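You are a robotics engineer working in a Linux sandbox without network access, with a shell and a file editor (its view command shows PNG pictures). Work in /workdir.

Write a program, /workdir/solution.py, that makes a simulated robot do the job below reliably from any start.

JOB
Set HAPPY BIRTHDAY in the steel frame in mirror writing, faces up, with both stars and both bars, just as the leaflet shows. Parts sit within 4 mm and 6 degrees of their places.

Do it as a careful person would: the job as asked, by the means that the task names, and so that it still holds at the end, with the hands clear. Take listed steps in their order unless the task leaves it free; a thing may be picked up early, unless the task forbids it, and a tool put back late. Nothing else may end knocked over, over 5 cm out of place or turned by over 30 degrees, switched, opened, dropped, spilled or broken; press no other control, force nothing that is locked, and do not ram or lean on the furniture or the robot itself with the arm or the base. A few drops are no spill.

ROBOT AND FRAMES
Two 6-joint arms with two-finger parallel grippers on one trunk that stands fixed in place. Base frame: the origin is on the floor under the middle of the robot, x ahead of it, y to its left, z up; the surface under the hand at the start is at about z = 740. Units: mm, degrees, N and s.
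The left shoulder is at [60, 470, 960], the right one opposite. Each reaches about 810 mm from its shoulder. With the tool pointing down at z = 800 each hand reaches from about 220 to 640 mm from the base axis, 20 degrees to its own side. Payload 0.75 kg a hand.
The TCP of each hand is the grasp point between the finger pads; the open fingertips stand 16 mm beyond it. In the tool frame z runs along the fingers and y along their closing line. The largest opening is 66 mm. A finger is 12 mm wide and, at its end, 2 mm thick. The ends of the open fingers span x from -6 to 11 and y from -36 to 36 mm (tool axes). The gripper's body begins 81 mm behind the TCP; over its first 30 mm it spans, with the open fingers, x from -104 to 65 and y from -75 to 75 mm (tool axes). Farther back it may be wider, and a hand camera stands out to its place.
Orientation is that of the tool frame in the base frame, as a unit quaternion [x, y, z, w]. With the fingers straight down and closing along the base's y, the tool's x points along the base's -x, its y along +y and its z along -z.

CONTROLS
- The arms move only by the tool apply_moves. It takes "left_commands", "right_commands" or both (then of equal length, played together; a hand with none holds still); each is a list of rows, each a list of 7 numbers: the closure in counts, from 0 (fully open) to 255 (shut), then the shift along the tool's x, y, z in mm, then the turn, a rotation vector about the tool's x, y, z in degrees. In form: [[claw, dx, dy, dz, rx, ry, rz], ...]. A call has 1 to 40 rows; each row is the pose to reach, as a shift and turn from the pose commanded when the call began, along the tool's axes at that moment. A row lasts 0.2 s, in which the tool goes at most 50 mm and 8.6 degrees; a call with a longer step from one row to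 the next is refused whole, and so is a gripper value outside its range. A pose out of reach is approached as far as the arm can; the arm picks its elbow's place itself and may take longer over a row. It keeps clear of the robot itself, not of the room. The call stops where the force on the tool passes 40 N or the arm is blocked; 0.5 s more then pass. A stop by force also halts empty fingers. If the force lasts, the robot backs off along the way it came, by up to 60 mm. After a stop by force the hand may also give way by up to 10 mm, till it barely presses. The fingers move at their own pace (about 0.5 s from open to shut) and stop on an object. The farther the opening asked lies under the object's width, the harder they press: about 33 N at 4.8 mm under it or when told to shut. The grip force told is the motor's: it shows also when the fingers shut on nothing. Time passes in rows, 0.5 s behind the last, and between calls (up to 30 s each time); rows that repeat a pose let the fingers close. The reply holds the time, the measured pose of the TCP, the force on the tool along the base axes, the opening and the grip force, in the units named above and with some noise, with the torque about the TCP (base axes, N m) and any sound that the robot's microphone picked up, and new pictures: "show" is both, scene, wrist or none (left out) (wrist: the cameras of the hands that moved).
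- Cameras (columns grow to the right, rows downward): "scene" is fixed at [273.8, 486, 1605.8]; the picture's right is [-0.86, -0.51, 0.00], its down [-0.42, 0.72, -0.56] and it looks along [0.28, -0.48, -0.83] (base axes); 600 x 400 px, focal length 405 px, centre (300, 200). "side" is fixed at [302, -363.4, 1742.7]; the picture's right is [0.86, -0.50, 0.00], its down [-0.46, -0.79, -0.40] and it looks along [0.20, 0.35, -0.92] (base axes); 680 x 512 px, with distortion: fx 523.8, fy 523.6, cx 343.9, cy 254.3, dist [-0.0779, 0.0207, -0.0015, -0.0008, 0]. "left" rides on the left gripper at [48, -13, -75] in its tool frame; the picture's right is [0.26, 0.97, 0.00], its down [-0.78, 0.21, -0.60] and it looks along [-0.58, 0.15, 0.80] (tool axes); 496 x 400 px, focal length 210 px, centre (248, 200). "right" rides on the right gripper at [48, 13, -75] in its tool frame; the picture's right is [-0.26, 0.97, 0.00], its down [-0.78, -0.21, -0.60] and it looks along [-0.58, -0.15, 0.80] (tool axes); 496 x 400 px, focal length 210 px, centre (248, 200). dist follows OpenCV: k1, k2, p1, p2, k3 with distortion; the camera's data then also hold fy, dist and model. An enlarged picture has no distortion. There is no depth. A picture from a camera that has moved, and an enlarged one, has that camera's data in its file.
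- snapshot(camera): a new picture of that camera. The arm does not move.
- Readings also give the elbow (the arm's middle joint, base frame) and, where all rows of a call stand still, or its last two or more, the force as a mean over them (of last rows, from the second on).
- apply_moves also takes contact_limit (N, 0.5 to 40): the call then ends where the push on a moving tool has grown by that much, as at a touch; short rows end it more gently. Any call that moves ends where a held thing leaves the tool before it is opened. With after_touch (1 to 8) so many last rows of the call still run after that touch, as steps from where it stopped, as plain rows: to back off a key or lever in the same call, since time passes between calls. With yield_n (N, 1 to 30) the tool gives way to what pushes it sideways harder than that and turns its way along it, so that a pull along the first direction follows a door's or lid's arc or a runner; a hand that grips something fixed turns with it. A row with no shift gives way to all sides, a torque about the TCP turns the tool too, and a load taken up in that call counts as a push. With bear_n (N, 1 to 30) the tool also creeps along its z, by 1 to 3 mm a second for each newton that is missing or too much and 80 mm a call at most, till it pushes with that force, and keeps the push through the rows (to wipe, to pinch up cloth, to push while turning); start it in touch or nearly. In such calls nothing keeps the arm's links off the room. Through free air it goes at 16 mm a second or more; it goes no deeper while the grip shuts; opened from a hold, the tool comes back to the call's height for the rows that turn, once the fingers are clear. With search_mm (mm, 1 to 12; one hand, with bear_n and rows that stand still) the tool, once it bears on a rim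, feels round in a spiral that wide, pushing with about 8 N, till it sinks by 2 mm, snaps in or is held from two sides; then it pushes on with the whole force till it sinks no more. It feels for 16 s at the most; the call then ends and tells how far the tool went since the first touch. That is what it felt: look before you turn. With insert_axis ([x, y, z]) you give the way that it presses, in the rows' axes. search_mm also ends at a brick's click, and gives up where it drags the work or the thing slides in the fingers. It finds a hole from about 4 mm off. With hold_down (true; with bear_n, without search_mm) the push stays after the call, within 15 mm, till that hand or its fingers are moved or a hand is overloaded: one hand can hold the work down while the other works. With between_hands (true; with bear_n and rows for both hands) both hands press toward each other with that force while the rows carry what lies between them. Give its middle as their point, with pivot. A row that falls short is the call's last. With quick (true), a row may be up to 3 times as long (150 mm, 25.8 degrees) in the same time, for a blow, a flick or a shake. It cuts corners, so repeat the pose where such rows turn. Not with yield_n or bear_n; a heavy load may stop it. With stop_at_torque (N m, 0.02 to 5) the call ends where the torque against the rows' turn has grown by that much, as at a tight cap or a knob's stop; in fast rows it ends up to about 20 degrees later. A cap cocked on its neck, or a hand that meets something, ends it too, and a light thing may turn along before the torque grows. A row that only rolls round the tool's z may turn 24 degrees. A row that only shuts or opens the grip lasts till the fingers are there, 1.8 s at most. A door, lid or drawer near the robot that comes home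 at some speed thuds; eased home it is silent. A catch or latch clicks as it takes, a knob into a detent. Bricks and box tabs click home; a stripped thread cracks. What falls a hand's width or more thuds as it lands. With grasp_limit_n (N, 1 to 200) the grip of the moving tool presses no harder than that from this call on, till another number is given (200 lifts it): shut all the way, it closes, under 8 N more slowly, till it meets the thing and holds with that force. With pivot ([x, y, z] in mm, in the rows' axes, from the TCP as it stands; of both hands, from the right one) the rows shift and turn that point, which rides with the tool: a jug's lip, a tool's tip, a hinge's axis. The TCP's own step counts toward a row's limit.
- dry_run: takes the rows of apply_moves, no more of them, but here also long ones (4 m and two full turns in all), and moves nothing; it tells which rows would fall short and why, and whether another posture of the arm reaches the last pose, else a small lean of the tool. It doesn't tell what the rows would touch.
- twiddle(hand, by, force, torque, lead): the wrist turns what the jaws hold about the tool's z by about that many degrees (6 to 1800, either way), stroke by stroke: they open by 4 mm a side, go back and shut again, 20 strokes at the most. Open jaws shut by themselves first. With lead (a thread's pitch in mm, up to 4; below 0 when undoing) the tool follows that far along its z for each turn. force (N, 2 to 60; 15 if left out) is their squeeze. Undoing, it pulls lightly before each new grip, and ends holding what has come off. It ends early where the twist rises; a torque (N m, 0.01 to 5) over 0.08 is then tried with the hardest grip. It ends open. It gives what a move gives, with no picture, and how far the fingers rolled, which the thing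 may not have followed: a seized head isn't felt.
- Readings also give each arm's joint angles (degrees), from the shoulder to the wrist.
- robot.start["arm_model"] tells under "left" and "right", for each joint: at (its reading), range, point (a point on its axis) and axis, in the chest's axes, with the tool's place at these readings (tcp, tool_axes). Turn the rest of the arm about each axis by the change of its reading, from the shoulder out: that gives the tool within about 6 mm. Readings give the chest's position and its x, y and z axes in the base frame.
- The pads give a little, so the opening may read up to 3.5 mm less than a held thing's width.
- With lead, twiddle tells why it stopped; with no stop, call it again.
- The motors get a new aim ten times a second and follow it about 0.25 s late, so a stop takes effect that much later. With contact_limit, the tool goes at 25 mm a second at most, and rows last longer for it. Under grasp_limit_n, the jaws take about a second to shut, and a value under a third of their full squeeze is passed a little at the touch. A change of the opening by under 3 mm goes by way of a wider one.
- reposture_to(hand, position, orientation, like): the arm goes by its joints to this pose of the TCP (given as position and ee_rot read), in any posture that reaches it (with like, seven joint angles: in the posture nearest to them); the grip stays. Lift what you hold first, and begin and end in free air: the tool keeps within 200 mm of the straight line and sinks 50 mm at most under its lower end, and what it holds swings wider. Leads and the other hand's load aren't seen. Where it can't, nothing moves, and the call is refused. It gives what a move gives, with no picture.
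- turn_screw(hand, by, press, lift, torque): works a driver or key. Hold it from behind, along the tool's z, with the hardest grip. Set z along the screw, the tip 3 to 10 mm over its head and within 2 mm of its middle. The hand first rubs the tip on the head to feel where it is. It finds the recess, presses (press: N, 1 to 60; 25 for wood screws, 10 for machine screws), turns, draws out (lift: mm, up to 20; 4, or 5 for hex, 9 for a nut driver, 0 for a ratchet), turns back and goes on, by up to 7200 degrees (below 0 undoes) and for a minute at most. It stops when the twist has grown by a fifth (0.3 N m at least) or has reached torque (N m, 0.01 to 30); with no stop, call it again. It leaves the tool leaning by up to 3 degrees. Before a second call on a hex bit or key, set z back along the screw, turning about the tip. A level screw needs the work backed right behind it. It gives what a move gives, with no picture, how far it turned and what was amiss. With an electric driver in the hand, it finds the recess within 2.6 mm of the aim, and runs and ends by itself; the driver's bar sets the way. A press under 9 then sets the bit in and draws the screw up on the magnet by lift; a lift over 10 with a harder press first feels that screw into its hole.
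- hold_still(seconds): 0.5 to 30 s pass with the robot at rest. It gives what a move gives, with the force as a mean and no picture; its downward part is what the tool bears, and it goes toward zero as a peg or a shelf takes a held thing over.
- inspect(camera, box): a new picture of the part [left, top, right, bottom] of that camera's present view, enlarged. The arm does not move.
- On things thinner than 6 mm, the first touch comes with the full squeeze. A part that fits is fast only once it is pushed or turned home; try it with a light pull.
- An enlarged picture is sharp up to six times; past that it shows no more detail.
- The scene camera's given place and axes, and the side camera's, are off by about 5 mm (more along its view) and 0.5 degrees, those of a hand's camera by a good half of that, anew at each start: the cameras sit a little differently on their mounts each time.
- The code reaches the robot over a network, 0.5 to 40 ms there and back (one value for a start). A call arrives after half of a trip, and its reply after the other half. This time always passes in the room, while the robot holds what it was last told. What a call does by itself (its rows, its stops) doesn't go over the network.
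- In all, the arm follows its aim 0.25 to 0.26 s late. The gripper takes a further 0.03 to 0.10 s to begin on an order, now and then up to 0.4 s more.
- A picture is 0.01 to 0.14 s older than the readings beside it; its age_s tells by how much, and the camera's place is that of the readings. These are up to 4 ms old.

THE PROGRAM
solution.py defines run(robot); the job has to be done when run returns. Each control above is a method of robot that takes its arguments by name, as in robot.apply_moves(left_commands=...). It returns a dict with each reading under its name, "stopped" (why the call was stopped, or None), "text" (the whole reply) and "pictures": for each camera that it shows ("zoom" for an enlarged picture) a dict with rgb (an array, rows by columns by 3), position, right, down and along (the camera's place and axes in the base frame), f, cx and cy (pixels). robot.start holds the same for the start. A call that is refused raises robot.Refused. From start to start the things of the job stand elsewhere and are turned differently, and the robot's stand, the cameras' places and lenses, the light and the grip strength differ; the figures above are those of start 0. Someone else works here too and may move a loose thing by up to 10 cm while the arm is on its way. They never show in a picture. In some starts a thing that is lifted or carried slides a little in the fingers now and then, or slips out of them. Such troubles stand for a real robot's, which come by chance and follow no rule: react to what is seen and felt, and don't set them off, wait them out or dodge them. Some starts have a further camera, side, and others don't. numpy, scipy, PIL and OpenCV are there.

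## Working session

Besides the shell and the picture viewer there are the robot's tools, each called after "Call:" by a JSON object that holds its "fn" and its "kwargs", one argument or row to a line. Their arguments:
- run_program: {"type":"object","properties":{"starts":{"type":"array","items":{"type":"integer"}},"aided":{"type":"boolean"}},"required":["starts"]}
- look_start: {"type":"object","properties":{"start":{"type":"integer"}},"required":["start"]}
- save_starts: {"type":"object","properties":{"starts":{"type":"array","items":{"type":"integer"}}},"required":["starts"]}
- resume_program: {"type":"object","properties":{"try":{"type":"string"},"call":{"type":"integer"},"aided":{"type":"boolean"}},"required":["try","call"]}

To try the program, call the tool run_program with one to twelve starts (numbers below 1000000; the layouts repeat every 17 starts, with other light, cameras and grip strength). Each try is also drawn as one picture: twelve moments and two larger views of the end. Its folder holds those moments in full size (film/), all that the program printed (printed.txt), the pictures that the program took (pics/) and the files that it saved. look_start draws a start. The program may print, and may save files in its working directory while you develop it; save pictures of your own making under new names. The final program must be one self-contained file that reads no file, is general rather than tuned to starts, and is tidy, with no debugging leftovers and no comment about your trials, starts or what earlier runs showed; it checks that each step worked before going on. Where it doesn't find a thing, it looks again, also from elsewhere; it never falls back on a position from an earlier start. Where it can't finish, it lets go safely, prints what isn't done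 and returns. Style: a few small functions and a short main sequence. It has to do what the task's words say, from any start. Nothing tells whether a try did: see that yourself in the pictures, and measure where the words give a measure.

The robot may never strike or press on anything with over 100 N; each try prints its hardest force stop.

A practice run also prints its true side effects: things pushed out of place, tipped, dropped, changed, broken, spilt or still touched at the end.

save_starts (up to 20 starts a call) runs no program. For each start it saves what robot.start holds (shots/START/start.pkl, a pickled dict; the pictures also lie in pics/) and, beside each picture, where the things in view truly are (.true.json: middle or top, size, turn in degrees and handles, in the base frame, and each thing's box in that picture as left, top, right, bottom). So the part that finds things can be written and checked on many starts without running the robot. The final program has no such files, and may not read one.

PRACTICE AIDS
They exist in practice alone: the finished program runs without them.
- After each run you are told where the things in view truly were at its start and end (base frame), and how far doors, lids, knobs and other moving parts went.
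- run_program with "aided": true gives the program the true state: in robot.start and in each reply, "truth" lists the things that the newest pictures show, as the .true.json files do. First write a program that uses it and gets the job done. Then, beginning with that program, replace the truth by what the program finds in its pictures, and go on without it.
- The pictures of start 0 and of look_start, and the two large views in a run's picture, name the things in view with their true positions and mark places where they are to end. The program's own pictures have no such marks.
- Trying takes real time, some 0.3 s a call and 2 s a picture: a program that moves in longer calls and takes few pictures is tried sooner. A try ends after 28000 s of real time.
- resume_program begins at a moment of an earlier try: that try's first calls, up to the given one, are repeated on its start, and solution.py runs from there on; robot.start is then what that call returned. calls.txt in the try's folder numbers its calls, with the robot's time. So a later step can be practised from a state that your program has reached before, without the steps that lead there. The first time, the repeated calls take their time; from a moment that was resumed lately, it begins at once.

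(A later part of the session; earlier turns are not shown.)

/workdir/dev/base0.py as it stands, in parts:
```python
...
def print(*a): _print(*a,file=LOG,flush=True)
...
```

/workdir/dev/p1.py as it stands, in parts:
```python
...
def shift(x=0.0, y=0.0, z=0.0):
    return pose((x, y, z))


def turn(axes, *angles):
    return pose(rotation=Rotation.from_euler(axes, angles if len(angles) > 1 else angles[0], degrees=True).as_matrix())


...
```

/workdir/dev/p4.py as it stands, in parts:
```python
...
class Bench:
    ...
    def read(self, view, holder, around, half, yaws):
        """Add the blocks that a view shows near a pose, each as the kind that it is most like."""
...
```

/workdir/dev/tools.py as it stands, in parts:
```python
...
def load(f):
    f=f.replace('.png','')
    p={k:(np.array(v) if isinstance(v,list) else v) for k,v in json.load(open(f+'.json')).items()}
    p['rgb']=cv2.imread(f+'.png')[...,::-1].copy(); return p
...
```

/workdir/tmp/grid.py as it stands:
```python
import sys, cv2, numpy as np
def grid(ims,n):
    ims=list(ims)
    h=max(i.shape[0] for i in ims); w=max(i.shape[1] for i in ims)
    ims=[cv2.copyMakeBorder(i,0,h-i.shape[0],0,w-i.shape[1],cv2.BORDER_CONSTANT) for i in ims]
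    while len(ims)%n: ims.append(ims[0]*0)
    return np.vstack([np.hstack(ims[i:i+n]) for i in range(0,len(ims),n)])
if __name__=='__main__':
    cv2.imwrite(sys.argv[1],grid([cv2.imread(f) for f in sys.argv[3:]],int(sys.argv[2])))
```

```bash
cd /workdir && ls runs; ls runs/010_start0 | head -80; grep -v -e '\[ v[0-9]' -e ' read ' runs/010_start0/log.txt | cut -c1-230 | tail -120
```

```text
002_start16
003_start16
004_start16
005_start16
006_start16
007_start16
008_start16
009_start16
009_start3
010_start0
010_start16
010_start4
010_start7
calls.txt
film
film.png
log.txt
moves.pkl
pics
printed.txt
solution.py
v001_left .jpg
v002_stock.jpg
v003_left .jpg
v004_stock.jpg
v005_left .jpg
v006_stock.jpg
v007_right.jpg
v008_stock.jpg
v009_right.jpg
v010_stock.jpg
v011_right.jpg
v012_stock.jpg
v013_frame.jpg
v014_frame.jpg
v015_frame.jpg
v016_right.jpg
v017_star.jpg
v018_frame.jpg
v019_star.jpg
v020_frame.jpg
v021_star.jpg
v022_right.jpg
v023_Y.jpg
v024_frame.jpg
v025_Y.jpg
v026_frame.jpg
v027_Y.jpg
v028_right.jpg
v029_P.jpg
v030_frame.jpg
v031_P.jpg
v032_frame.jpg
v033_P.jpg
v034_right.jpg
v035_P.jpg
v036_frame.jpg
v037_P.jpg
v038_frame.jpg
v039_P.jpg
v040_left .jpg
v041_A.jpg
v042_frame.jpg
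v043_A.jpg
v044_frame.jpg
v045_A.jpg
     right miss [ 1.81 -0.25 -0.28 -0.36 -0.06 -0.62] dq [-0.05  0.22 -0.46 -0.51  0.31  0.93] way [ 1.  1.  1.  1. -1. -1.] t 73.7
     right miss [ 0.33  0.49 -1.78  0.17  0.01  0.09] dq [-0.04  0.24 -0.05  0.22 -0.26 -0.31] way [ 1. -1.  1.  1. -1. -1.] t 74.8
     right miss [-1.07 -1.81 -1.78  0.08 -0.05 -0.08] dq [-0.01 -0.27  0.94  0.16 -0.74 -0.2 ] way [ 1. -1.  1. -1.  1.  1.] t 76.0
     right miss [ 0.04 -0.56  1.52 -0.06 -0.11  0.42] dq [-0.02 -0.2   0.04 -0.11  0.23 -0.34] way [ 1.  1. -1. -1.  1.  1.] t 77.1
     right miss [ 0.58  0.63  1.82  0.08 -0.21 -0.07] dq [ 0.04 -0.15 -0.1  -0.19  0.02  0.21] way [ 1.  1. -1.  1. -1.  1.] t 78.3
     right miss [ 0.74  0.6   0.93  0.09 -0.22 -0.11] dq [ 0.02 -0.06 -0.07 -0.17 -0.11  0.2 ] way [ 1.  1.  1.  1. -1. -1.] t 79.4
   settled 4 [-0.68 -0.61 -0.93 -0.08  0.21  0.1 ]
  lowered [-60.82  28.23   9.45   0.21   0.08  -0.1 ] TRUE ent [-61.75  28.49   9.5 ] 0.0 1 for -65.2 32.5 8.53
  slid [-64.98  31.19   6.75  -0.98  -1.13   0.28] TRUE ent [-65.48  31.83   6.5 ] 0.0 1 [ -9.8 -16.    5.4]
  down [-65.01  31.59   3.13  -0.99  -1.3    0.19] TRUE ent [-65.48  31.83   2.5 ] 0.0 1 [-4.3 -9.5  9.5] 3.06
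     right miss [-1.86 -0.52 -5.45 -0.41  0.58  0.11] dq [ 0.04  0.65 -0.16  0.27  0.21 -0.13] way [ 1. -1. -1. -1.  1.  1.] t 86.0
  align right frame [  5.34 -12.73  -4.61   0.54  -4.86  -1.61] 0.94
  measure * [ 1.   -1.08  0.    0.    0.   -0.27] 1.0 0.99
SET * [-64.2   31.42  -0.27] for -65.2 32.5 1.0 t 86.0 TRUE ent [-64.48  31.74  -0.5 ] 0.0 0
     right miss [-1.32  3.31  0.11  1.03  0.05 -0.29] dq [-0.03 -0.15  0.51  1.18 -0.16 -0.41] way [-1.  1. -1. -1.  1. -1.] t 90.3
  align right right case [-5.51 -3.69 -6.61 -3.14 -3.48  0.33] 1.0
  measure Y [ 0.28  0.06  0.    0.    0.   -0.18] 1.0 0.98
     right miss [-0.34  2.15  0.37  0.48  0.11  0.11] dq [ 0.07  0.04 -0.04  0.49  0.22 -0.26] way [ 1.  1. -1.  1. -1. -1.] t 92.0
     right miss [ 0.36  1.45 -0.33  0.23 -0.15  0.15] dq [ 0.08  0.06 -0.    0.28 -0.12 -0.28] way [-1. -1.  1. -1. -1.  1.] t 93.2
     right miss [ 0.04  1.35 -0.45  0.07 -0.12 -0.  ] dq [ 0.13 -0.01  0.14  0.14 -0.25 -0.02] way [-1. -1.  1. -1.  1.  1.] t 94.3
   settled 2 [-0.09 -1.37  0.43 -0.07  0.12 -0.01]
gripped Y 24.1 [-1.36  0.   -0.43]
     right miss [ 3.54 -1.74  4.69 -0.49 -1.2   0.03] dq [ 0.04 -0.59 -0.06 -1.6   0.19  0.83] way [ 1.  1. -1. -1.  1.  1.] t 99.6
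  align right frame [  2.94 -12.42  -3.93   0.48  -5.05  -1.12] 1.0
carried 24.1
  measure Y [-1.34 -0.23  0.69  0.08 -0.76  0.03] 0.95 0.91
  hover [-33.99  28.96  40.     1.45  -1.37   0.48] TRUE r y [-34.59  29.13  37.5 ] 1.0 1
     right miss [ 3.31  0.45  2.94 -0.09 -0.63 -0.22] dq [-0.05 -0.12 -0.48 -0.78  0.17  0.62] way [-1.  1.  1.  1. -1. -1.] t 101.1
     right miss [ 0.51  1.25 -0.46  0.24  0.19 -0.2 ] dq [-0.06  0.23 -0.28  0.35 -0.02 -0.04] way [ 1.  1.  1.  1. -1. -1.] t 102.2
   settled 2 [-0.48 -1.31  0.44 -0.26 -0.19  0.18]
     right miss [ 0.52  0.    1.12  0.15 -0.06 -0.14] dq [-0.05 -0.17  0.1   0.06 -0.11  0.03] way [ 1.  1.  1.  1. -1. -1.] t 103.6
   settled 0 [-0.63  0.01 -1.13 -0.16  0.06  0.14]
  lowered [-34.62  28.15  10.45   0.06   0.16  -0.14] TRUE r y [-34.68  28.13   7.5 ] 0.0 1 for -39.6 32.5 9.32
  slid [-40.3   31.67   6.24  -0.77  -1.08   0.42] TRUE r y [-39.31  32.55   3.5 ] 1.0 1 [ -8.  -12.    2.8]
  down [-40.7   31.97   5.56  -0.53  -0.82   0.32] TRUE r y [-39.31  32.55   2.5 ] 1.0 1 [-2.6 -6.  13.7] 4.64
     right miss [-1.61 -0.92 -4.46 -0.55  0.11  0.42] dq [ 0.15  0.46 -0.01 -0.25  0.1  -0.14] way [ 1. -1. -1. -1.  1.  1.] t 110.1
  align right frame [  2.8  -13.82  -3.92   0.8   -5.51  -1.5 ] 0.97
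  measure Y [ 1.58 -1.1   0.    0.    0.   -0.48] 1.0 0.97
SET Y [-38.02  31.4   -0.48] for -39.6 32.5 1.0 t 110.1 TRUE r y [-38.4   31.47  -0.5 ] 0.0 0
     right miss [-1.6   2.3  -0.83  0.93  0.71 -0.57] dq [-0.09  0.17  0.08  1.03  0.28  0.28] way [-1.  1. -1. -1.  1. -1.] t 114.0
  align right right case [ 0.49 -6.27 -6.49 -2.97 -3.96 -0.37] 1.0
  measure P [ 0.39 -0.37  0.    0.    0.    0.16] 1.0 0.95
     right miss [ 1.23  2.22 -0.42  0.47 -0.17  0.07] dq [ 0.06  0.29 -0.4   0.47 -0.04 -0.21] way [ 1.  1.  1. -1. -1. -1.] t 115.8
     right miss [-1.17  0.72 -2.12  0.13  0.3   0.16] dq [ 0.03  0.24 -0.01  0.15  0.11 -0.16] way [-1. -1.  1. -1.  1.  1.] t 117.0
     right miss [-1.61  0.22 -2.55 -0.04  0.45  0.27] dq [ 0.04  0.32 -0.09 -0.04  0.28 -0.13] way [-1. -1.  1. -1. -1.  1.] t 118.1
     right miss [ 0.03  0.02 -1.22  0.05 -0.09  0.02] dq [-0.01  0.06  0.13  0.07 -0.26 -0.14] way [-1. -1.  1.  1. -1.  1.] t 119.3
     right miss [-0.09  0.12  0.28  0.13  0.13  0.22] dq [-0.03  0.12 -0.27  0.09  0.34 -0.19] way [-1. -1. -1. -1.  1.  1.] t 120.4
   settled 4 [ 0.12 -0.05 -0.29 -0.11 -0.14 -0.21]
gripped P 24.1 [-0.05 -0.    0.29]
     right miss [ 4.26 -1.18  7.06  0.44 -1.52  0.24] dq [-0.12 -1.13  0.56 -0.97 -0.72 -0.04] way [ 1.  1. -1. -1.  1.  1.] t 125.3
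  align right frame [  0.33 -14.09  -3.84   0.8   -5.46  -1.35] 1.0
carried 24.2
  measure P [-0.19 -0.01 -0.02  0.17 -0.31 -0.5 ] 0.98 0.88
  hover [-12.44  29.94  41.17   1.66   0.07  -0.1 ] TRUE r p [-13.41  30.28  39.5 ] 0.0 1
     right miss [ 1.02 -0.14  2.05 -0.23 -0.18 -0.13] dq [ 0.02 -0.12 -0.28 -0.48  0.38  0.5 ] way [-1.  1. -1.  1.  1. -1.] t 126.8
   settled 1 [-1.07  0.19 -2.04  0.22  0.17  0.15]
     right miss [ 1.23  0.49  3.05  0.17 -0.26 -0.17] dq [-0.03 -0.32 -0.05 -0.17  0.02  0.25] way [-1.  1.  1.  1. -1. -1.] t 128.3
     right miss [ 0.97  0.19  0.26  0.18 -0.27 -0.15] dq [-0.03 -0.09  0.14 -0.06 -0.39  0.06] way [-1.  1.  1.  1. -1. -1.] t 129.2
   settled 1 [-1.09 -0.1  -0.27 -0.18  0.26  0.14]
  lowered [-13.79  28.64   8.87   0.26   0.18  -0.14] TRUE r p [-14.58  28.38   6.5 ] 1.0 0 for -18.65 32.5 8.6
  slid [-18.41  31.36   5.36  -0.72  -0.9    0.52] TRUE r p [-18.22  32.71   2.5 ] 1.0 2 [ -8.5 -12.    5.2]
  down [-18.39  31.12   4.59  -1.05  -0.72   0.5 ] TRUE r p [-18.31  31.72   2.5 ] 1.0 2 [ -7.  -11.2  12.1] 3.2
     right miss [-2.66 -0.83 -4.75 -0.21  0.4   0.46] dq [ 0.09  0.38  0.31  0.33 -0.14 -0.59] way [ 1. -1. -1. -1.  1.  1.] t 135.8
  align right frame [  1.02 -14.85  -4.11   0.97  -5.49  -1.51] 0.98
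  measure P [ 1.95 -1.22  0.    0.    0.   -0.04] 1.0 0.94
SET P [-16.7   31.28  -0.04] for -18.65 32.5 1.0 t 135.8 TRUE r p [-18.31  31.72  -0.5 ] 1.0 0
     right miss [-1.99  1.07 -1.22  0.34  0.7  -0.62] dq [-0.01  0.03  0.29  0.51  0.11  0.52] way [-1.  1. -1. -1.  1. -1.] t 139.3
  align right right case [ 5.29 -4.7  -6.58 -2.45 -4.33 -0.49] 0.99
  measure P [-0.39 -0.31  0.    0.    0.    0.03] 1.0 0.96
     right miss [ 1.66  1.52  1.59  0.73 -0.29  0.03] dq [-0.11  0.04 -0.26  0.69 -0.1  -0.44] way [ 1.  1.  1. -1. -1. -1.] t 141.0
     right miss [-0.25 -0.63  0.49 -0.17  0.24  0.13] dq [-0.02  0.11 -0.34 -0.17  0.51  0.07] way [ 1. -1.  1. -1.  1.  1.] t 142.1
   settled 1 [ 0.32  0.67 -0.48  0.17 -0.25 -0.11]
gripped P 24.5 [ 0.65 -0.    0.48]
     right miss [ 0.35 -2.31  1.28 -0.19 -0.91  0.66] dq [ 0.09 -0.59  0.72 -0.85 -0.51 -0.25] way [ 1.  1. -1. -1. -1.  1.] t 146.8
  align right frame [ -1.28 -15.02  -4.53   0.92  -5.29  -1.25] 1.0
carried 24.4
  measure P [-0.94  0.02 -0.19 -0.09 -0.34  2.52] 0.97 0.89
  hover [ 5.74 25.74 34.63  0.6  -0.69  3.39] TRUE r p [ 4.26 25.73 33.5 ] 4.0 2
     right miss [ 1.71 -0.85  0.12 -0.11 -0.19 -0.3 ] dq [-0.12 -0.02 -0.02 -0.31 -0.07  0.35] way [-1.  1.  1.  1. -1.  1.] t 148.5
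   settled 1 [-1.57  0.73 -0.11  0.08  0.19  0.29]
     right miss [ 1.09  0.06  1.29  0.3  -0.3  -0.13] dq [-0.07 -0.25  0.23  0.04 -0.4  -0.07] way [ 1.  1.  1.  1. -1. -1.] t 150.0
     right miss [-0.5  -0.51 -0.11 -0.32  0.33  0.13] dq [-0.02  0.14 -0.29 -0.07  0.63  0.04] way [ 1.  1. -1. -1.  1.  1.] t 151.2
   settled 1 [ 0.58  0.58  0.13  0.33 -0.34 -0.1 ]
  lowered [ 4.6  26.84  8.27 -0.34 -0.33  0.11] TRUE r p [ 3.44 27.81  6.5 ] 1.0 2 for -1.05 32.5 8.42
  slid [-1.13 31.53  5.7  -0.7  -0.9   0.62] TRUE r p [-2.19 32.31  4.5 ] 0.0 2 [ -9.1 -13.    3.4]
  down [-1.31 31.44  3.12 -0.71 -0.73  0.47] TRUE r p [-2.19 32.31  1.5 ] 0.0 2 [-5.  -9.   9.2] 2.85
     right miss [-0.85  0.29 -2.78  0.01  0.16  0.2 ] dq [ 0.04  0.32  0.03  0.25 -0.19 -0.35] way [ 1. -1. -1. -1.  1.  1.] t 157.7
  align right frame [ -0.12 -15.24  -4.12   0.84  -5.15  -1.3 ] 0.95
  measure P [ 3.8  -2.56  0.    0.    0.   -1.08] 1.0 0.94
SET P [ 2.75 29.94 -1.08] for -1.05 32.5 1.0 t 157.7 TRUE r p [ 1.62 29.97 -0.5 ] -1.0 0
     right miss [ 0.45  1.02  2.05  0.62  0.22 -0.02] dq [-0.21 -0.   -0.32  0.67  0.49 -0.41] way [-1. -1.  1. -1.  1. -1.] t 161.0
     left miss [-3.58  1.26 -3.93 -0.07  0.4   0.08] dq [ 0.08 -0.36  1.53 -0.29 -0.75  0.32] way [-1.  1.  1.  1. -1.  1.] t 162.8
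  align left left case [ 0.34  4.98  0.38  1.38 -1.82  0.08] 0.99
  measure A [-0.49 -0.35  0.    0.    0.    0.15] 1.0 0.97
     left miss [ 0.99 -1.29  5.21 -0.04 -0.59 -0.06] dq [-0.14 -0.64  0.21  0.13 -0.18 -0.08] way [-1.  1. -1.  1. -1.  1.] t 164.3
     left miss [ 0.04 -1.22  1.33  0.   -0.34 -0.12] dq [-0.15 -0.27  0.27  0.07 -0.33  0.04] way [ 1.  1. -1. -1.  1.  1.] t 165.4
     left miss [-2.06 -0.92 -2.37  0.17  0.46 -0.24] dq [-0.16  0.27 -0.08  0.06  0.31 -0.02] way [ 1.  1. -1. -1.  1. -1.] t 166.6
     left miss [-0.76  1.38 -3.27  0.1   0.31  0.41] dq [ 0.1   0.2   0.26 -0.01 -0.22 -0.25] way [ 1. -1.  1. -1. -1. -1.] t 167.7
     left miss [-0.65  1.32 -2.58  0.12  0.29  0.35] dq [ 0.09  0.17  0.17  0.03 -0.1  -0.25] way [-1. -1. -1. -1.  1.  1.] t 168.9
     left miss [ 1.33  0.04  1.55 -0.09  0.09 -0.02] dq [ 0.08  0.23 -0.76 -0.04  0.6  -0.06] way [-1. -1. -1. -1.  1.  1.] t 169.8
   settled 4 [-1.31 -0.06 -1.55  0.07 -0.08  0.02]
gripped A 24.2 [-0.09  0.    1.55]
     left miss [ 0.33  0.22  4.89  0.22 -1.15 -0.75] dq [-0.28 -0.65  0.22  1.14  0.05  0.11] way [-1.  1. -1.  1.  1. -1.] t 175.1
  align left frame [  0.13 -25.57   1.12   0.94  -0.99  -7.73] 0.98
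carried 24.2
  measure A [-0.37  0.02  0.43  0.04  0.48  0.39] 1.0 0.92
  hover [52.82 26.06 40.09  0.29  0.34 -8.18] TRUE r a [51.43 25.62 39.5 ] -8.0 3
     left miss [ 0.76  1.05 -3.74  0.26 -0.4  -0.24] dq [-0.02  0.27  0.23  0.47 -0.47  0.09] way [ 1. -1.  1.  1. -1. -1.] t 176.8
   settled 1 [-0.85 -1.11  3.78 -0.21  0.43  0.24]
     left miss [ 0.89  0.46  3.84 -0.22 -0.18  0.33] dq [ 0.06 -0.56  0.33  0.13 -0.1  -0.32] way [ 1.  1.  1. -1. -1.  1.] t 178.3
     left miss [ 0.86 -0.15  1.26 -0.   -0.09  0.29] dq [ 0.01 -0.07 -0.12  0.21  0.09 -0.41] way [-1.  1. -1. -1.  1.  1.] t 179.5
     left miss [ 0.83 -0.12 -0.04  0.01 -0.11  0.19] dq [ 0.02  0.06 -0.11  0.18 -0.03 -0.27] way [-1.  1.  1. -1. -1.  1.] t 180.6
   settled 2 [-1.03  0.06  0.04  0.01  0.11 -0.21]
  lowered [23.06 28.56  8.16  0.11 -0.01  0.21] TRUE r a [22.71 30.14  7.5 ] 0.0 3 for 18.0 32.5 8.2
  slid [18.71 30.38  6.15 -0.15 -0.48 -0.56] TRUE r a [17.82 31.57  5.5 ] -1.0 3 [  4.1 -10.7  -3.5]
  down [19.24 30.42  4.4  -0.4  -0.72 -0.67] TRUE r a [18.82 31.48  3.5 ] -1.0 3 [-3.3 -0.5  3.3] 2.4
     left miss [ 0.67 -0.16 -3.94  0.15  0.13 -0.48] dq [ 0.11  0.62 -0.41 -0.22  0.07  0.7 ] way [-1. -1. -1.  1.  1. -1.] t 187.2
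  align left frame [  1.65 -25.68   1.09   1.19  -1.2   -8.13] 0.91
  measure A [-2.42  1.97  0.    0.    0.    0.79] 0.43 0.04
SET A [15.58 34.47  0.79] for 18.0 32.5 0.43 t 187.2 TRUE r a [24.71 29.96 -0.5 ] -13.0 0
```

View /workdir/start0/pics/000_scene.png

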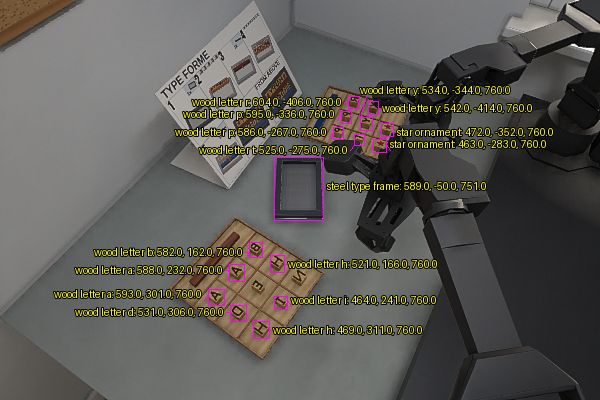

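```bash
cd /workdir && python3 tmp/grid.py tmp/a.png 3 runs/010_start0/v037_P.jpg runs/010_start0/v038_frame.jpg runs/010_start0/v039_P.jpg runs/010_start0/v042_frame.jpg runs/010_start0/v043_A.jpg runs/010_start0/v045_A.jpg; ls runs/010_start0/film runs/010_start0/pics | head -60; cat runs/010_start0/printed.txt; tail -30 runs/010_start0/calls.txt | cut -c1-200
```

```text
runs/010_start0/film:
00_0s.png
01_13s.png
02_31s.png
03_42s.png
04_62s.png
05_74s.png
06_92s.png
07_106s.png
08_128s.png
09_143s.png
10_170s.png
11_187s.png

runs/010_start0/pics:
000_left.json
000_left.png
000_right.json
000_right.png
000_scene.json
000_scene.png
000_side.json
000_side.png
001_left.json
001_left.png
003_zoom.json
003_zoom.png
004_left.json
004_left.png
005_zoom.json
005_zoom.png
006_left.json
006_left.png
008_zoom.json
008_zoom.png
009_right.json
009_right.png
011_zoom.json
011_zoom.png
012_right.json
012_right.png
013_zoom.json
013_zoom.png
014_right.json
014_right.png
016_zoom.json
016_zoom.png
017_right.json
017_right.png
018_right.json
018_right.png
041_right.json
041_right.png
042_right.json
042_right.png
049_right.json
049_right.png
050_zoom.json
050_zoom.png
063_right.json
Not done: not set
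83 142.1 s apply_moves
84 143.3 s apply_moves
85 146.8 s apply_moves
86 147.1 s inspect
87 148.5 s apply_moves
88 150.0 s apply_moves
89 151.2 s apply_moves
90 153.3 s apply_moves
91 154.6 s apply_moves
92 155.8 s apply_moves
93 157.7 s apply_moves
94 161.0 s apply_moves
95 162.8 s apply_moves
96 164.3 s apply_moves
97 165.4 s apply_moves
98 166.6 s apply_moves
99 167.7 s apply_moves
100 168.9 s apply_moves
101 169.8 s apply_moves
102 171.3 s apply_moves
103 175.1 s apply_moves
104 175.4 s inspect
105 176.8 s apply_moves
106 178.3 s apply_moves
107 179.5 s apply_moves
108 180.6 s apply_moves
109 182.8 s apply_moves
110 184.1 s apply_moves
111 185.2 s apply_moves
112 187.2 s apply_moves
```

View /workdir/tmp/a.png

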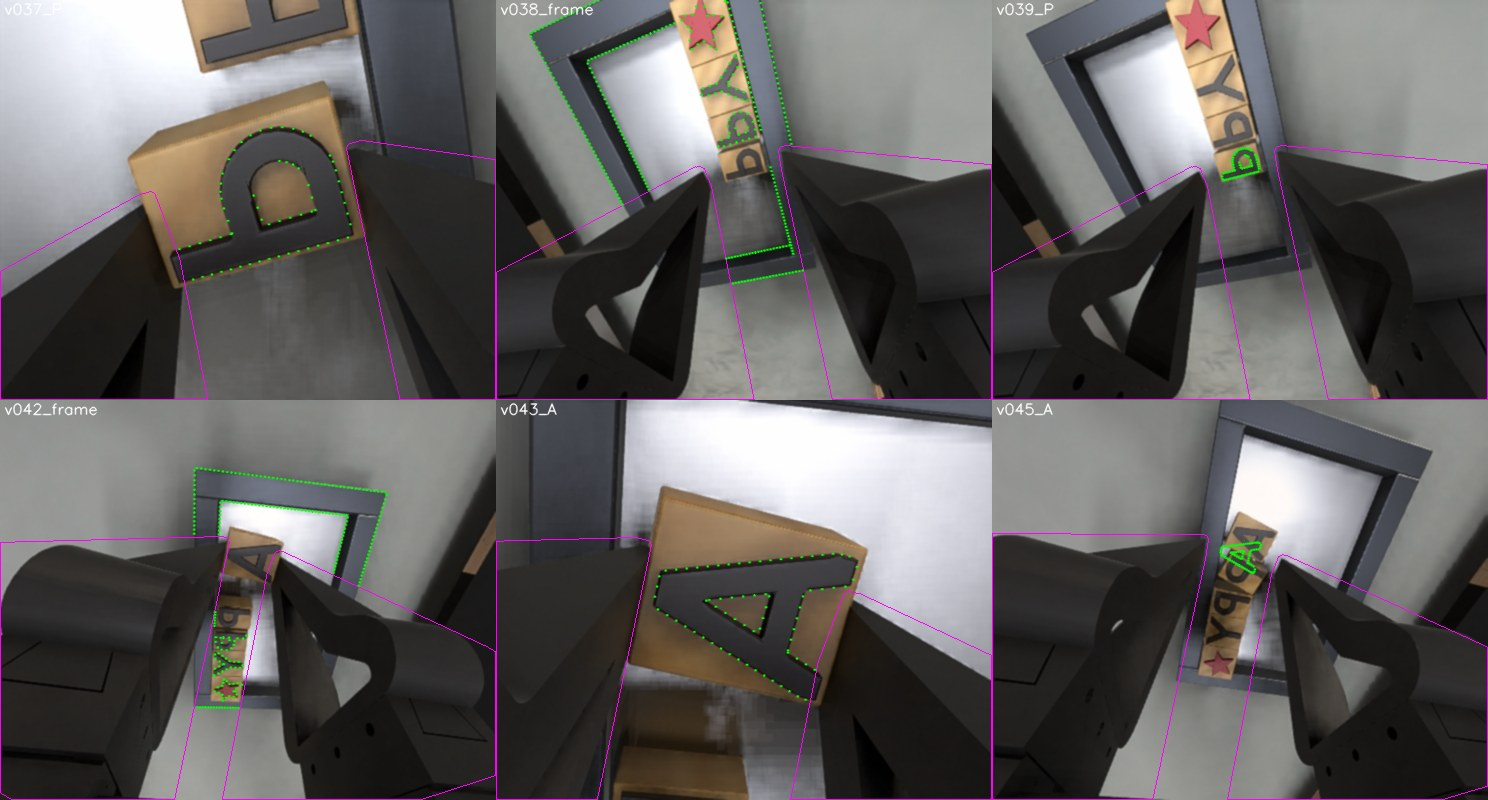

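```bash
cd /workdir && for s in 0 16 4 7; do echo == $s; grep -e pinch -e drag -e STOPPED -e 'frame at' -e refound -e locate runs/010_start$s/log.txt | cut -c1-200; done
```

```text
== 0
locate frame [591.67 -55.   750.     0.     0.   -62.  ] 0.84
locate left case [555.   238.33 748.     0.     0.   -93.  ] 0.9
locate right case [ 568.33 -345.    748.      0.      0.    -84.  ] 0.91
refound left case [558.46 236.27 748.     0.     0.   -91.51]
refound right case [ 567.63 -348.76  748.      0.      0.    -86.5 ]
refound frame [596.06 -68.08 750.     0.     0.   -63.55]
pinch 17.1
drag [521.41 -79.7 ] [535.27 -96.76 754.99 171.21 -19.32 117.38] 16.0 [19.4  8.3 -8.6]
drag [494.05 -67.38] [517.57 -96.62 756.72 177.43 -18.9  111.57] 15.1 [ 0.1 -7.8 -5.9]
drag [466.68 -55.1 ] [499.86 -92.85 756.9  179.01 -18.81 106.6 ] 15.0 [20.2  1.9 -8. ]
drag [438.89 -43.8 ] [477.84 -85.49 756.89 179.22 -18.77 102.83] 15.0 [17.4 -2.3 -4.4]
drag [410.36 -34.53] [452.67 -76.45 756.89 179.02 -18.7   99.74] 15.1 [16.4 -2.5 -7.2]
drag [381.09 -27.96] [421.79 -66.97 757.01 179.05 -18.98  97.12] 15.1 [17.2 -1.7 -6.9]
drag [351.3  -24.41] [392.34 -58.93 757.52 178.88 -19.07  94.85] 15.1 [15.9 -2.1 -7.8]
drag [321.32 -23.51] [357.74 -53.13 758.32 179.01 -19.05  93.43] 15.0 [ 15.7   2.1 -12.5]
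drag [291.33 -24.55] [325.07 -49.53 758.72 178.69 -19.05  91.77] 15.0 [ 15.7   2.8 -11. ]
drag [261.42 -26.78] [293.57 -48.33 759.26 178.54 -19.5   91.08] 15.0 [ 13.5   3.9 -11.7]
drag [233.11 -30.61] [263.37 -49.16 759.75 178.28 -19.37  90.63] 15.0 [ 13.7   3.  -12.2]
refound frame [311.12 -50.44 750.     0.     0.   -89.89]
frame at [311.12 -50.44 750.     0.     0.   -89.89]
== 16
locate frame [595.   -58.33 750.     0.     0.   -82.  ] 0.85
locate left case [578.33 218.33 748.     0.     0.   -90.  ] 0.93
locate right case [ 568.33 -308.33  748.      0.      0.    -93.  ] 0.88
refound left case [572.72 216.72 748.     0.     0.   -92.05]
refound right case [ 554.67 -301.05  748.      0.      0.    -92.09]
refound frame [600.35 -54.33 750.     0.     0.   -80.43]
pinch 15.7
drag [518.25 -55.54] [530.58 -68.72 754.74 179.36 -19.41  98.57] 15.1 [18.3  9.5 -4.2]
drag [489.47 -47.05] [510.54 -70.51 755.61 179.55 -19.14  96.31] 15.1 [19.1  7.2 -4.8]
drag [460.86 -38.04] [490.46 -67.99 756.59 179.62 -19.01  93.82] 15.1 [ 18.9   5.5 -10. ]
drag [432.02 -29.76] [466.23 -63.49 757.68 179.34 -18.91  92.22] 15.1 [16.2  0.5 -8.9]
drag [402.83 -22.85] [440.17 -57.59 758.46 179.02 -18.8   90.86] 15.1 [14.4  0.7 -9.6]
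drag [373.26 -17.78] [412.34 -50.57 759.67 178.79 -18.87  89.91] 15.1 [ 15.8   1.4 -10.7]
drag [343.39 -14.99] [383.32 -43.36 760.98 178.81 -18.96  89.33] 15.1 [ 15.8   1.7 -12. ]
drag [313.4  -14.59] [350.67 -37.9  762.62 178.69 -19.29  89.1 ] 15.1 [ 14.4   2.  -10.5]
drag [283.43 -16.02] [319.08 -35.53 763.88 178.83 -19.7   88.82] 15.1 [ 13.1   2.7 -11.3]
drag [253.52 -18.38] [288.84 -34.3  765.3  178.49 -19.87  88.88] 15.1 [ 13.3   3.8 -10.8]
  STOPPED stopped in row 4 (right hand): the held thing left the tool; the commanded pose is now the measured one
drag [229.58 -20.55] [229.58 -20.55 770.26 179.08 -20.3   92.17] 0.2 [-1.4 -0.3 -0.4]
refound frame [332.23 -39.01 750.     0.     0.   -92.37]
frame at [332.23 -39.01 750.     0.     0.   -92.37]
== 4
locate frame [ 611.67  -61.67  750.      0.      0.   -122.  ] 0.84
locate left case [571.67 188.33 748.     0.     0.   -87.  ] 0.91
locate right case [ 571.67 -341.67  748.      0.      0.    -81.  ] 0.92
refound left case [569.73 199.17 748.     0.     0.   -83.94]
refound right case [ 562.75 -347.29  748.      0.      0.    -82.  ]
refound frame [ 605.87  -65.13  750.      0.      0.   -121.96]
pinch 16.1
drag [533.85 -48.12] [542.57 -53.42 761.45 178.81 -20.51  58.1 ] 15.3 [16.9 11.9 -7.9]
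  STOPPED stopped in row 6 (right hand): the held thing left the tool; the commanded pose is now the measured one
drag [502.02 -56.3 ] [ 502.02  -56.3   762.12 -179.86  -19.49   62.63] 0.1 [-3.2 -4.   0. ]
drag [472.58 -62.11] [475.79 -64.67 765.85 179.95 -19.87  69.71] 0.1 [ 7.   5.9 -3.7]
drag [442.74 -65.22] [445.69 -66.1  765.84 179.82 -19.92  73.9 ] 0.1 [ 6.6  5.5 -4. ]
drag [412.86 -67.87] [416.44 -68.67 764.63 179.89 -19.76  77.28] 0.1 [ 5.9  4.8 -3.7]
drag [382.92 -69.66] [386.98 -70.78 765.02 179.6  -19.84  80.06] 0.1 [ 4.6  5.3 -4.4]
drag [352.94 -70.75] [356.76 -72.18 766.62 179.51 -19.84  82.06] 0.1 [ 5.   5.2 -2.8]
drag [322.94 -71.38] [326.36 -71.78 766.01 179.44 -19.86  83.96] 0.1 [ 4.1  5.  -3.6]
drag [292.95 -72.14] [298.18 -72.46 765.52 179.42 -19.89  85.53] 0.1 [ 4.5  3.8 -2.6]
drag [262.96 -72.9 ] [266.99 -73.21 767.54 179.05 -20.29  86.35] 0.1 [ 3.5  4.1 -3.7]
locate frame [ 595.    -68.33  750.      0.      0.   -118.  ] 0.86
== 7
locate frame [611.67 -25.   750.     0.     0.   -70.  ] 0.82
locate left case [561.67 235.   748.     0.     0.   -90.  ] 0.9
locate right case [ 551.67 -331.67  748.      0.      0.    -90.  ] 0.87
refound left case [563.39 240.36 748.     0.     0.   -87.83]
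refound right case [ 556.77 -326.12  748.      0.      0.    -85.26]
refound frame [616.36 -32.13 750.     0.     0.   -64.89]
pinch 17.7
drag [539.73 -50.54] [550.9  -64.49 756.16 169.58 -19.22 117.57] 16.0 [17.1  6.7 -9.3]
drag [510.56 -43.53] [528.8  -67.4  757.02 178.14 -18.95 110.21] 14.5 [-4.5 -8.7 -5.1]
drag [481.62 -35.65] [510.71 -65.93 757.06 179.36 -19.06 105.44] 14.5 [21.1  5.  -7.6]
drag [452.55 -28.21] [488.44 -63.28 757.5  179.65 -18.8  101.83] 14.5 [ 18.7   4.7 -10.6]
drag [423.3  -21.57] [461.39 -58.24 757.78 179.43 -18.58  98.71] 14.5 [17.2  2.  -8.3]
drag [393.72 -16.53] [434.79 -52.29 758.23 179.5  -18.98  95.98] 14.5 [15.5  1.3 -9.2]
drag [363.89 -13.41] [404.61 -46.37 758.95 179.13 -18.96  94.47] 14.5 [17.1 -2.6 -6.3]
drag [333.91 -12.24] [373.81 -40.55 759.69 178.95 -19.11  92.76] 14.5 [14.8  1.7 -9.4]
drag [303.92 -13.02] [340.51 -36.47 760.44 178.62 -19.29  91.91] 14.5 [13.9  2.2 -9.3]
drag [273.99 -15.15] [308.09 -35.34 761.01 178.75 -19.14  91.23] 14.5 [14.   4.8 -8.7]
drag [244.15 -18.23] [277.17 -35.07 761.51 178.78 -19.21  90.65] 14.4 [ 13.4   5.  -10.9]
  STOPPED stopped in row 3 (right hand): the held thing left the tool; the commanded pose is now the measured one
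drag [231.02 -20.83] [231.02 -20.83 766.08 179.12 -19.79  94.32] 0.0 [0.9 1.8 0.3]
refound frame [331.09 -33.8  750.     0.     0.   -90.05]
frame at [331.09 -33.8  750.     0.     0.   -90.05]
```

```bash
cd /workdir && for s in 16 7; do echo == $s; grep -e hover -e lowered -e slid -e down -e SET -e 'align left frame' runs/010_start$s/log.txt | cut -c1-170; done
```

```text
== 16
  hover [-57.23  31.25  34.32   0.52  -0.3    0.19] TRUE ent [-58.31  31.01  34.5 ] 1.0 1
  lowered [-61.    26.63   8.58   0.12   0.09   0.33] TRUE ent [-62.02  26.74   8.5 ] 0.0 1 for -65.2 32.5 8.59
  slid [-64.63  32.23   5.85  -0.77  -0.99   0.25] TRUE ent [-65.36  31.52   5.5 ] 1.0 1 [-10.  -16.4   6.4]
  down [-64.82  32.03   1.85  -0.77  -0.99   0.25] TRUE ent [-65.36  31.52   1.5 ] 0.0 1 [-6.7 -9.7  9.3] 3.19
SET * [-64.62  31.78   0.01] for -65.2 32.5 1.0 t 82.5 TRUE ent [-65.29  30.52  -0.5 ] 0.0 0
  hover [-30.27  30.52  35.66   1.19  -0.55  -0.13] TRUE r y [-31.16  29.9   34.5 ] 0.0 2
  lowered [-35.8   27.67   9.34   0.05   0.07   0.02] TRUE r y [-37.01  27.49   8.5 ] 0.0 1 for -39.6 32.5 9.22
  slid [-38.97  32.74   8.41  -0.62  -1.16   0.33] TRUE r y [-40.28  31.27   7.5 ] 1.0 1 [ -9.8 -15.4   6.3]
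  down [-39.27  32.63   4.51  -0.62  -1.16   0.33] TRUE r y [-40.28  31.27   4.5 ] 1.0 1 [-6.3 -9.7  8.3] 4.44
SET Y [-38.59  31.55  -0.36] for -39.6 32.5 1.0 t 106.7 TRUE r y [-39.28  31.34  -0.5 ] 0.0 0
  hover [-14.29  33.5   36.79   1.23   0.36   0.28] TRUE r p [-15.34  33.01  36.5 ] 1.0 2
  lowered [-12.9   25.94   7.73  -0.05  -0.16   0.4 ] TRUE r p [-13.85  26.1    7.5 ] 1.0 1 for -18.65 32.5 8.7
  slid [-18.14  32.12   6.39  -0.41  -0.5    0.13] TRUE r p [-19.26  31.73   6.5 ] 1.0 1 [-6.  -8.1  2.1]
  down [-18.07  32.03   1.77  -0.42  -0.67   0.06] TRUE r p [-19.26  31.73   1.5 ] 1.0 1 [-2.3 -5.8  6.6] 3.4
SET P [-17.35  32.05  -0.15] for -18.65 32.5 1.0 t 131.2 TRUE r p [-18.26  31.8   -0.5 ] 0.0 0
  hover [ 4.95 28.29 38.92  0.92 -0.76  0.62] TRUE r p [ 3.1  27.28 38.5 ] 1.0 2
  lowered [ 5.03 27.97 10.24  0.21  0.11 -0.28] TRUE r p [ 4.03 28.35  9.5 ] 0.0 1 for -1.05 32.5 9.23
  slid [-0.33 32.21  4.74 -0.76 -0.79  0.3 ] TRUE r p [-2.23 31.92  4.5 ] 1.0 0 [ -8.9 -10.1   4.2]
  down [-0.41 31.86  2.44 -0.59 -0.79  0.36] TRUE r p [-2.23 31.92  2.5 ] 1.0 1 [-6.3 -9.6  8.1] 4.45
SET P [ 0.36 31.94 -0.16] for -1.05 32.5 1.0 t 151.5 TRUE r p [-0.17 31.06 -0.5 ] 1.0 0
  align left frame [-5.4   9.51  6.36 -1.92  2.51  2.95] 0.97
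  hover [ 8.34 16.1  27.89 -1.79  2.63  2.78] TRUE r a [ 8.86 16.66 26.5 ] 3.0 3
  lowered [22.34 27.19  9.83 -0.08  0.39  0.09] TRUE r a [21.13 27.54  8.5 ] 0.0 0 for 18.0 32.5 9.8
  slid [19.57 31.05  9.49 -0.27 -0.45 -0.5 ] TRUE r a [18.79 32.39  7.5 ] 0.0 1 [  5.5 -11.3  -3.6]
  down [19.17 31.11  9.1  -0.11 -0.44 -0.48] TRUE r a [17.79 32.32  7.5 ] 0.0 1 [-2.4 -0.8  2.3] 5.6
  align left frame [-4.06 10.19  6.26 -1.88  3.16  2.95] 0.97
SET A [20.81 31.13 -7.08] for 18.0 32.5 1.0 t 179.3 TRUE r a [20.92 30.53 -0.5 ] -8.0 0
  align left frame [-4.64  9.77  6.66 -1.75  3.07  2.68] 0.86
  hover [39.38 21.58 23.27 -0.44  1.53 -0.81] TRUE r h [39.57 21.81 22.5 ] 0.0 1
  lowered [48.74 32.57 21.15  0.85 -1.31  0.34] TRUE r h [47.86 32.42 21.5 ] 1.0 2 for 39.0 32.5 8.72
  slid [44.23 32.39 12.85  0.41 -1.02 -0.06] TRUE r h [42.8  33.07 22.5 ] 0.0 7 [  7.  -12.6  24.5]
  down [43.57 32.62 12.26  0.2  -1.11 -0.25] TRUE r h [41.8 33.  22.5] 0.0 7 [ 0.6 -1.4 32.4] 3.44
== 7
  hover [-62.59  25.55  31.86   0.85  -0.96   0.49] TRUE ent [-62.38  24.77  30.5 ] 0.0 1
  lowered [-59.63  27.21   9.34  -0.21   0.     0.  ] TRUE ent [-59.49  26.92   8.5 ] -1.0 1 for -65.2 32.5 8.85
  slid [-64.32  32.5    6.19  -0.55  -0.89   0.48] TRUE ent [-64.8   32.65   5.5 ] 0.0 0 [ -8.8 -14.2   4.2]
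  down [-64.48  32.63   2.98  -0.47  -0.97   0.47] TRUE ent [-64.8   32.65   2.5 ] 0.0 0 [-3.5 -7.6  9.2] 3.69
SET * [-64.64  31.78  -0.3 ] for -65.2 32.5 1.0 t 82.3 TRUE ent [-64.75  31.65  -0.5 ] -1.0 0
  hover [-35.8   34.05  40.21   1.03  -0.57  -0.05] TRUE r y [-35.84  34.17  38.5 ] 0.0 1
  lowered [-34.9   28.24  10.69   0.24   0.24   0.16] TRUE r y [-34.52  28.23   8.5 ] 0.0 1 for -39.6 32.5 9.87
  slid [-39.33  32.85   7.02  -0.58  -1.07   0.14] TRUE r y [-39.73  31.96   5.5 ] 0.0 0 [ -7.9 -10.2   3.1]
  down [-39.36  32.97   5.32  -0.85  -0.99   0.02] TRUE r y [-39.73  31.96   3.5 ] 0.0 1 [-2.8 -5.7 12. ] 5.75
SET Y [-38.33  31.74  -0.71] for -39.6 32.5 1.0 t 107.8 TRUE r y [-38.73  32.02  -0.5 ] -1.0 0
  hover [-11.35  29.54  36.04   0.35  -0.69   0.7 ] TRUE r p [-11.56  29.44  34.5 ] 0.0 1
  lowered [-14.2   27.82   9.21   0.09  -0.12  -0.49] TRUE r p [-14.45  27.28   8.5 ] -1.0 0 for -18.65 32.5 8.8
  slid [-18.33  32.95   6.19  -0.52  -0.69   0.35] TRUE r p [-18.7   32.07   5.5 ] 0.0 1 [ -8.2 -11.5   4.4]
  down [-18.12  33.     3.13  -0.46  -0.45   0.18] TRUE r p [-18.7   32.07   2.5 ] 0.0 1 [-3.4 -5.7  9.6] 3.61
SET P [-16.41  31.63  -0.15] for -18.65 32.5 1.0 t 128.9 TRUE r p [-16.65  31.17  -0.5 ] 0.0 0
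  hover [ 5.43 29.93 37.89  0.57 -0.26  0.39] TRUE r p [ 4.47 29.27 37.5 ] 0.0 1
  lowered [ 4.12 28.44  8.82  0.04  0.14 -0.35] TRUE r p [ 2.53 28.17  8.5 ] -1.0 1 for -1.05 32.5 8.62
  slid [-0.19 32.6   5.65 -0.36 -0.75  0.79] TRUE r p [-1.67 31.96  4.5 ] 1.0 1 [ -8.5 -11.3   4.6]
  down [ 0.14 32.76  2.53 -0.44 -0.83  0.8 ] TRUE r p [-1.67 31.96  1.5 ] 1.0 1 [-6.3 -7.9  8.2] 3.24
SET P [ 1.32 31.69  0.97] for -1.05 32.5 1.0 t 150.9 TRUE r p [ 0.37 31.06 -0.5 ] 1.0 0
  align left frame [ 4.64  9.99 -3.45 -1.07  2.13  0.28] 0.94
  hover [17.82 32.95 36.68 -1.46  2.67  0.84] TRUE r a [17.35 31.95 35.5 ] 0.0 1
  lowered [23.88 28.38 10.09  0.13 -0.29  0.01] TRUE r a [23.55 28.27  9.5 ] 0.0 2 for 18.0 32.5 9.32
  slid [17.92 31.54  7.3  -0.16  0.19 -0.2 ] TRUE r a [17.4  30.95  6.5 ] 0.0 2 [  5.6 -10.7  -3.3]
  down [17.86 31.47  5.77 -0.08 -0.21 -0.18] TRUE r a [17.4  30.95  4.5 ] 0.0 2 [-0.6 -3.5  1.6] 4.63
  align left frame [ 5.1   9.55 -3.42 -0.67  2.18  0.62] 0.95
SET A [19.47 32.04  0.81] for 18.0 32.5 1.0 t 181.2 TRUE r a [18.4  31.01 -0.5 ] 0.0 0
  align left frame [ 6.53 10.   -3.96 -0.7   2.47  0.27] 0.95
  hover [41.49 29.96 30.23  0.47  1.27 -0.27] TRUE r h [41.58 28.21 31.5 ] -1.0 2
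  lowered [44.46 29.16  8.03  0.13 -0.2  -0.05] TRUE r h [43.58 28.32  9.5 ] 0.0 2 for 39.0 32.5 8.06
  slid [38.67 34.98 12.48  0.08 -0.52  0.27] TRUE r h [38.27 34.05 13.5 ] 0.0 2 [  6.6 -12.5  -2.7]
  down [39.23 35.28 12.35  0.33 -0.93  0.23] TRUE r h [38.27 34.05 13.5 ] 0.0 3 [-1.4 -0.5  4.2] 2.12
```

```bash
cd /workdir
cat > tmp/lag.py <<'E'
import pickle, glob, numpy as np
np.set_printoptions(precision=2, suppress=True, linewidth=200)
rows=[]
for f in sorted(glob.glob('runs/010_*/moves.pkl')):
    with open(f,'rb') as h:
        while True:
            try: rows.append((f.split('/')[1],)+pickle.load(h))
            except EOFError: break
print(len(rows))
import sys
sys.path.insert(0,'dev')
exec(open('dev/p1.py').read()); exec(open('dev/p2.py').read()); exec(open('dev/p3.py').read())
def levers(side,q):
    # d(height)/dq of elbow, wrist, tool point
    def pts(q):
        A=shift(60,0,960)@turn("ZY",*q[:2])@shift(60,0,300)
        B=A@turn("y",q[2])@shift(300)
        C=B@turn("XYX",*q[3:])@turn("y",90)
        return np.array([A[2,3],B[2,3],(C@shift(z=100))[2,3],(C@shift(x=50))[2,3]])
    return np.array([(pts(q+d)-pts(q-d))/(2*np.radians(.01))/100 for d in np.eye(6)*.01])
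keys=sorted({(r[0],r[1]) for r in rows})
for j in range(6):
    X=[];Y=[];K=[]
    for r in rows:
        run,side,q,aim,cmd,way,n,t=r
        L=levers(side,q)[j]
        X.append(np.r_[L,way[j],way[j]*abs(L[1])]); Y.append(q[j]-cmd[j]); K.append(keys.index((run,side)))
    X=np.array(X);Y=np.array(Y);K=np.array(K); n=np.array([r[6] for r in rows])
    A=np.c_[X,np.eye(len(keys))[K]]
    m=n>=3
    c=np.linalg.lstsq(np.r_[A[m],1e-2*np.eye(A.shape[1])],np.r_[Y[m],np.zeros(A.shape[1])],rcond=None)[0]
    res=Y-A@c
    print(j,'coef',c[:6],'off',c[6:],'rms long',res[m].std().round(3),'short',res[~m].std().round(3),'cur miss',np.std([r[2][j]-r[3][j] for r in rows if r[6]>=3]).round(3), np.std([r[2][j]-r[3][j] for r in rows if r[6]<3]).round(3))
E
python3 tmp/lag.py
```

```text
228
0 coef [-0.    0.    0.    0.   -0.24  0.  ] off [ 0.03  0.05  0.07 -0.16  0.28 -0.08 -0.12  0.  ] rms long 0.131 short 0.163 cur miss 0.166 0.091
1 coef [ 0.35 -1.95 -0.19  1.27  0.57 -0.27] off [-2.47 -2.79 -2.5  -3.34 -2.85 -2.9  -2.76 -3.  ] rms long 0.3 short 0.753 cur miss 0.466 0.27
2 coef [ 0.   -0.57  1.71 -0.9  -0.27 -0.06] off [-0.13  0.4   2.04  0.21  0.87  0.89  0.41  0.41] rms long 0.527 short 0.482 cur miss 0.762 0.36
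3 coef [ 0.    0.   -2.99  6.35 -0.07  0.  ] off [ 1.16 -0.99  3.03 -1.21  0.93 -0.89  1.34 -1.23] rms long 0.334 short 0.357 cur miss 0.623 0.241
4 coef [ 0.    0.    0.44 -0.47 -0.2  -0.  ] off [ 0.59  0.23 -0.88  1.1   0.07 -0.05  0.36  0.67] rms long 0.368 short 0.452 cur miss 0.406 0.335
5 coef [ 0.    0.    0.    4.1  -0.22  0.  ] off [ 0.02  0.01  0.05 -0.26  0.45 -0.3   0.33 -0.07] rms long 0.369 short 0.316 cur miss 0.462 0.268
```

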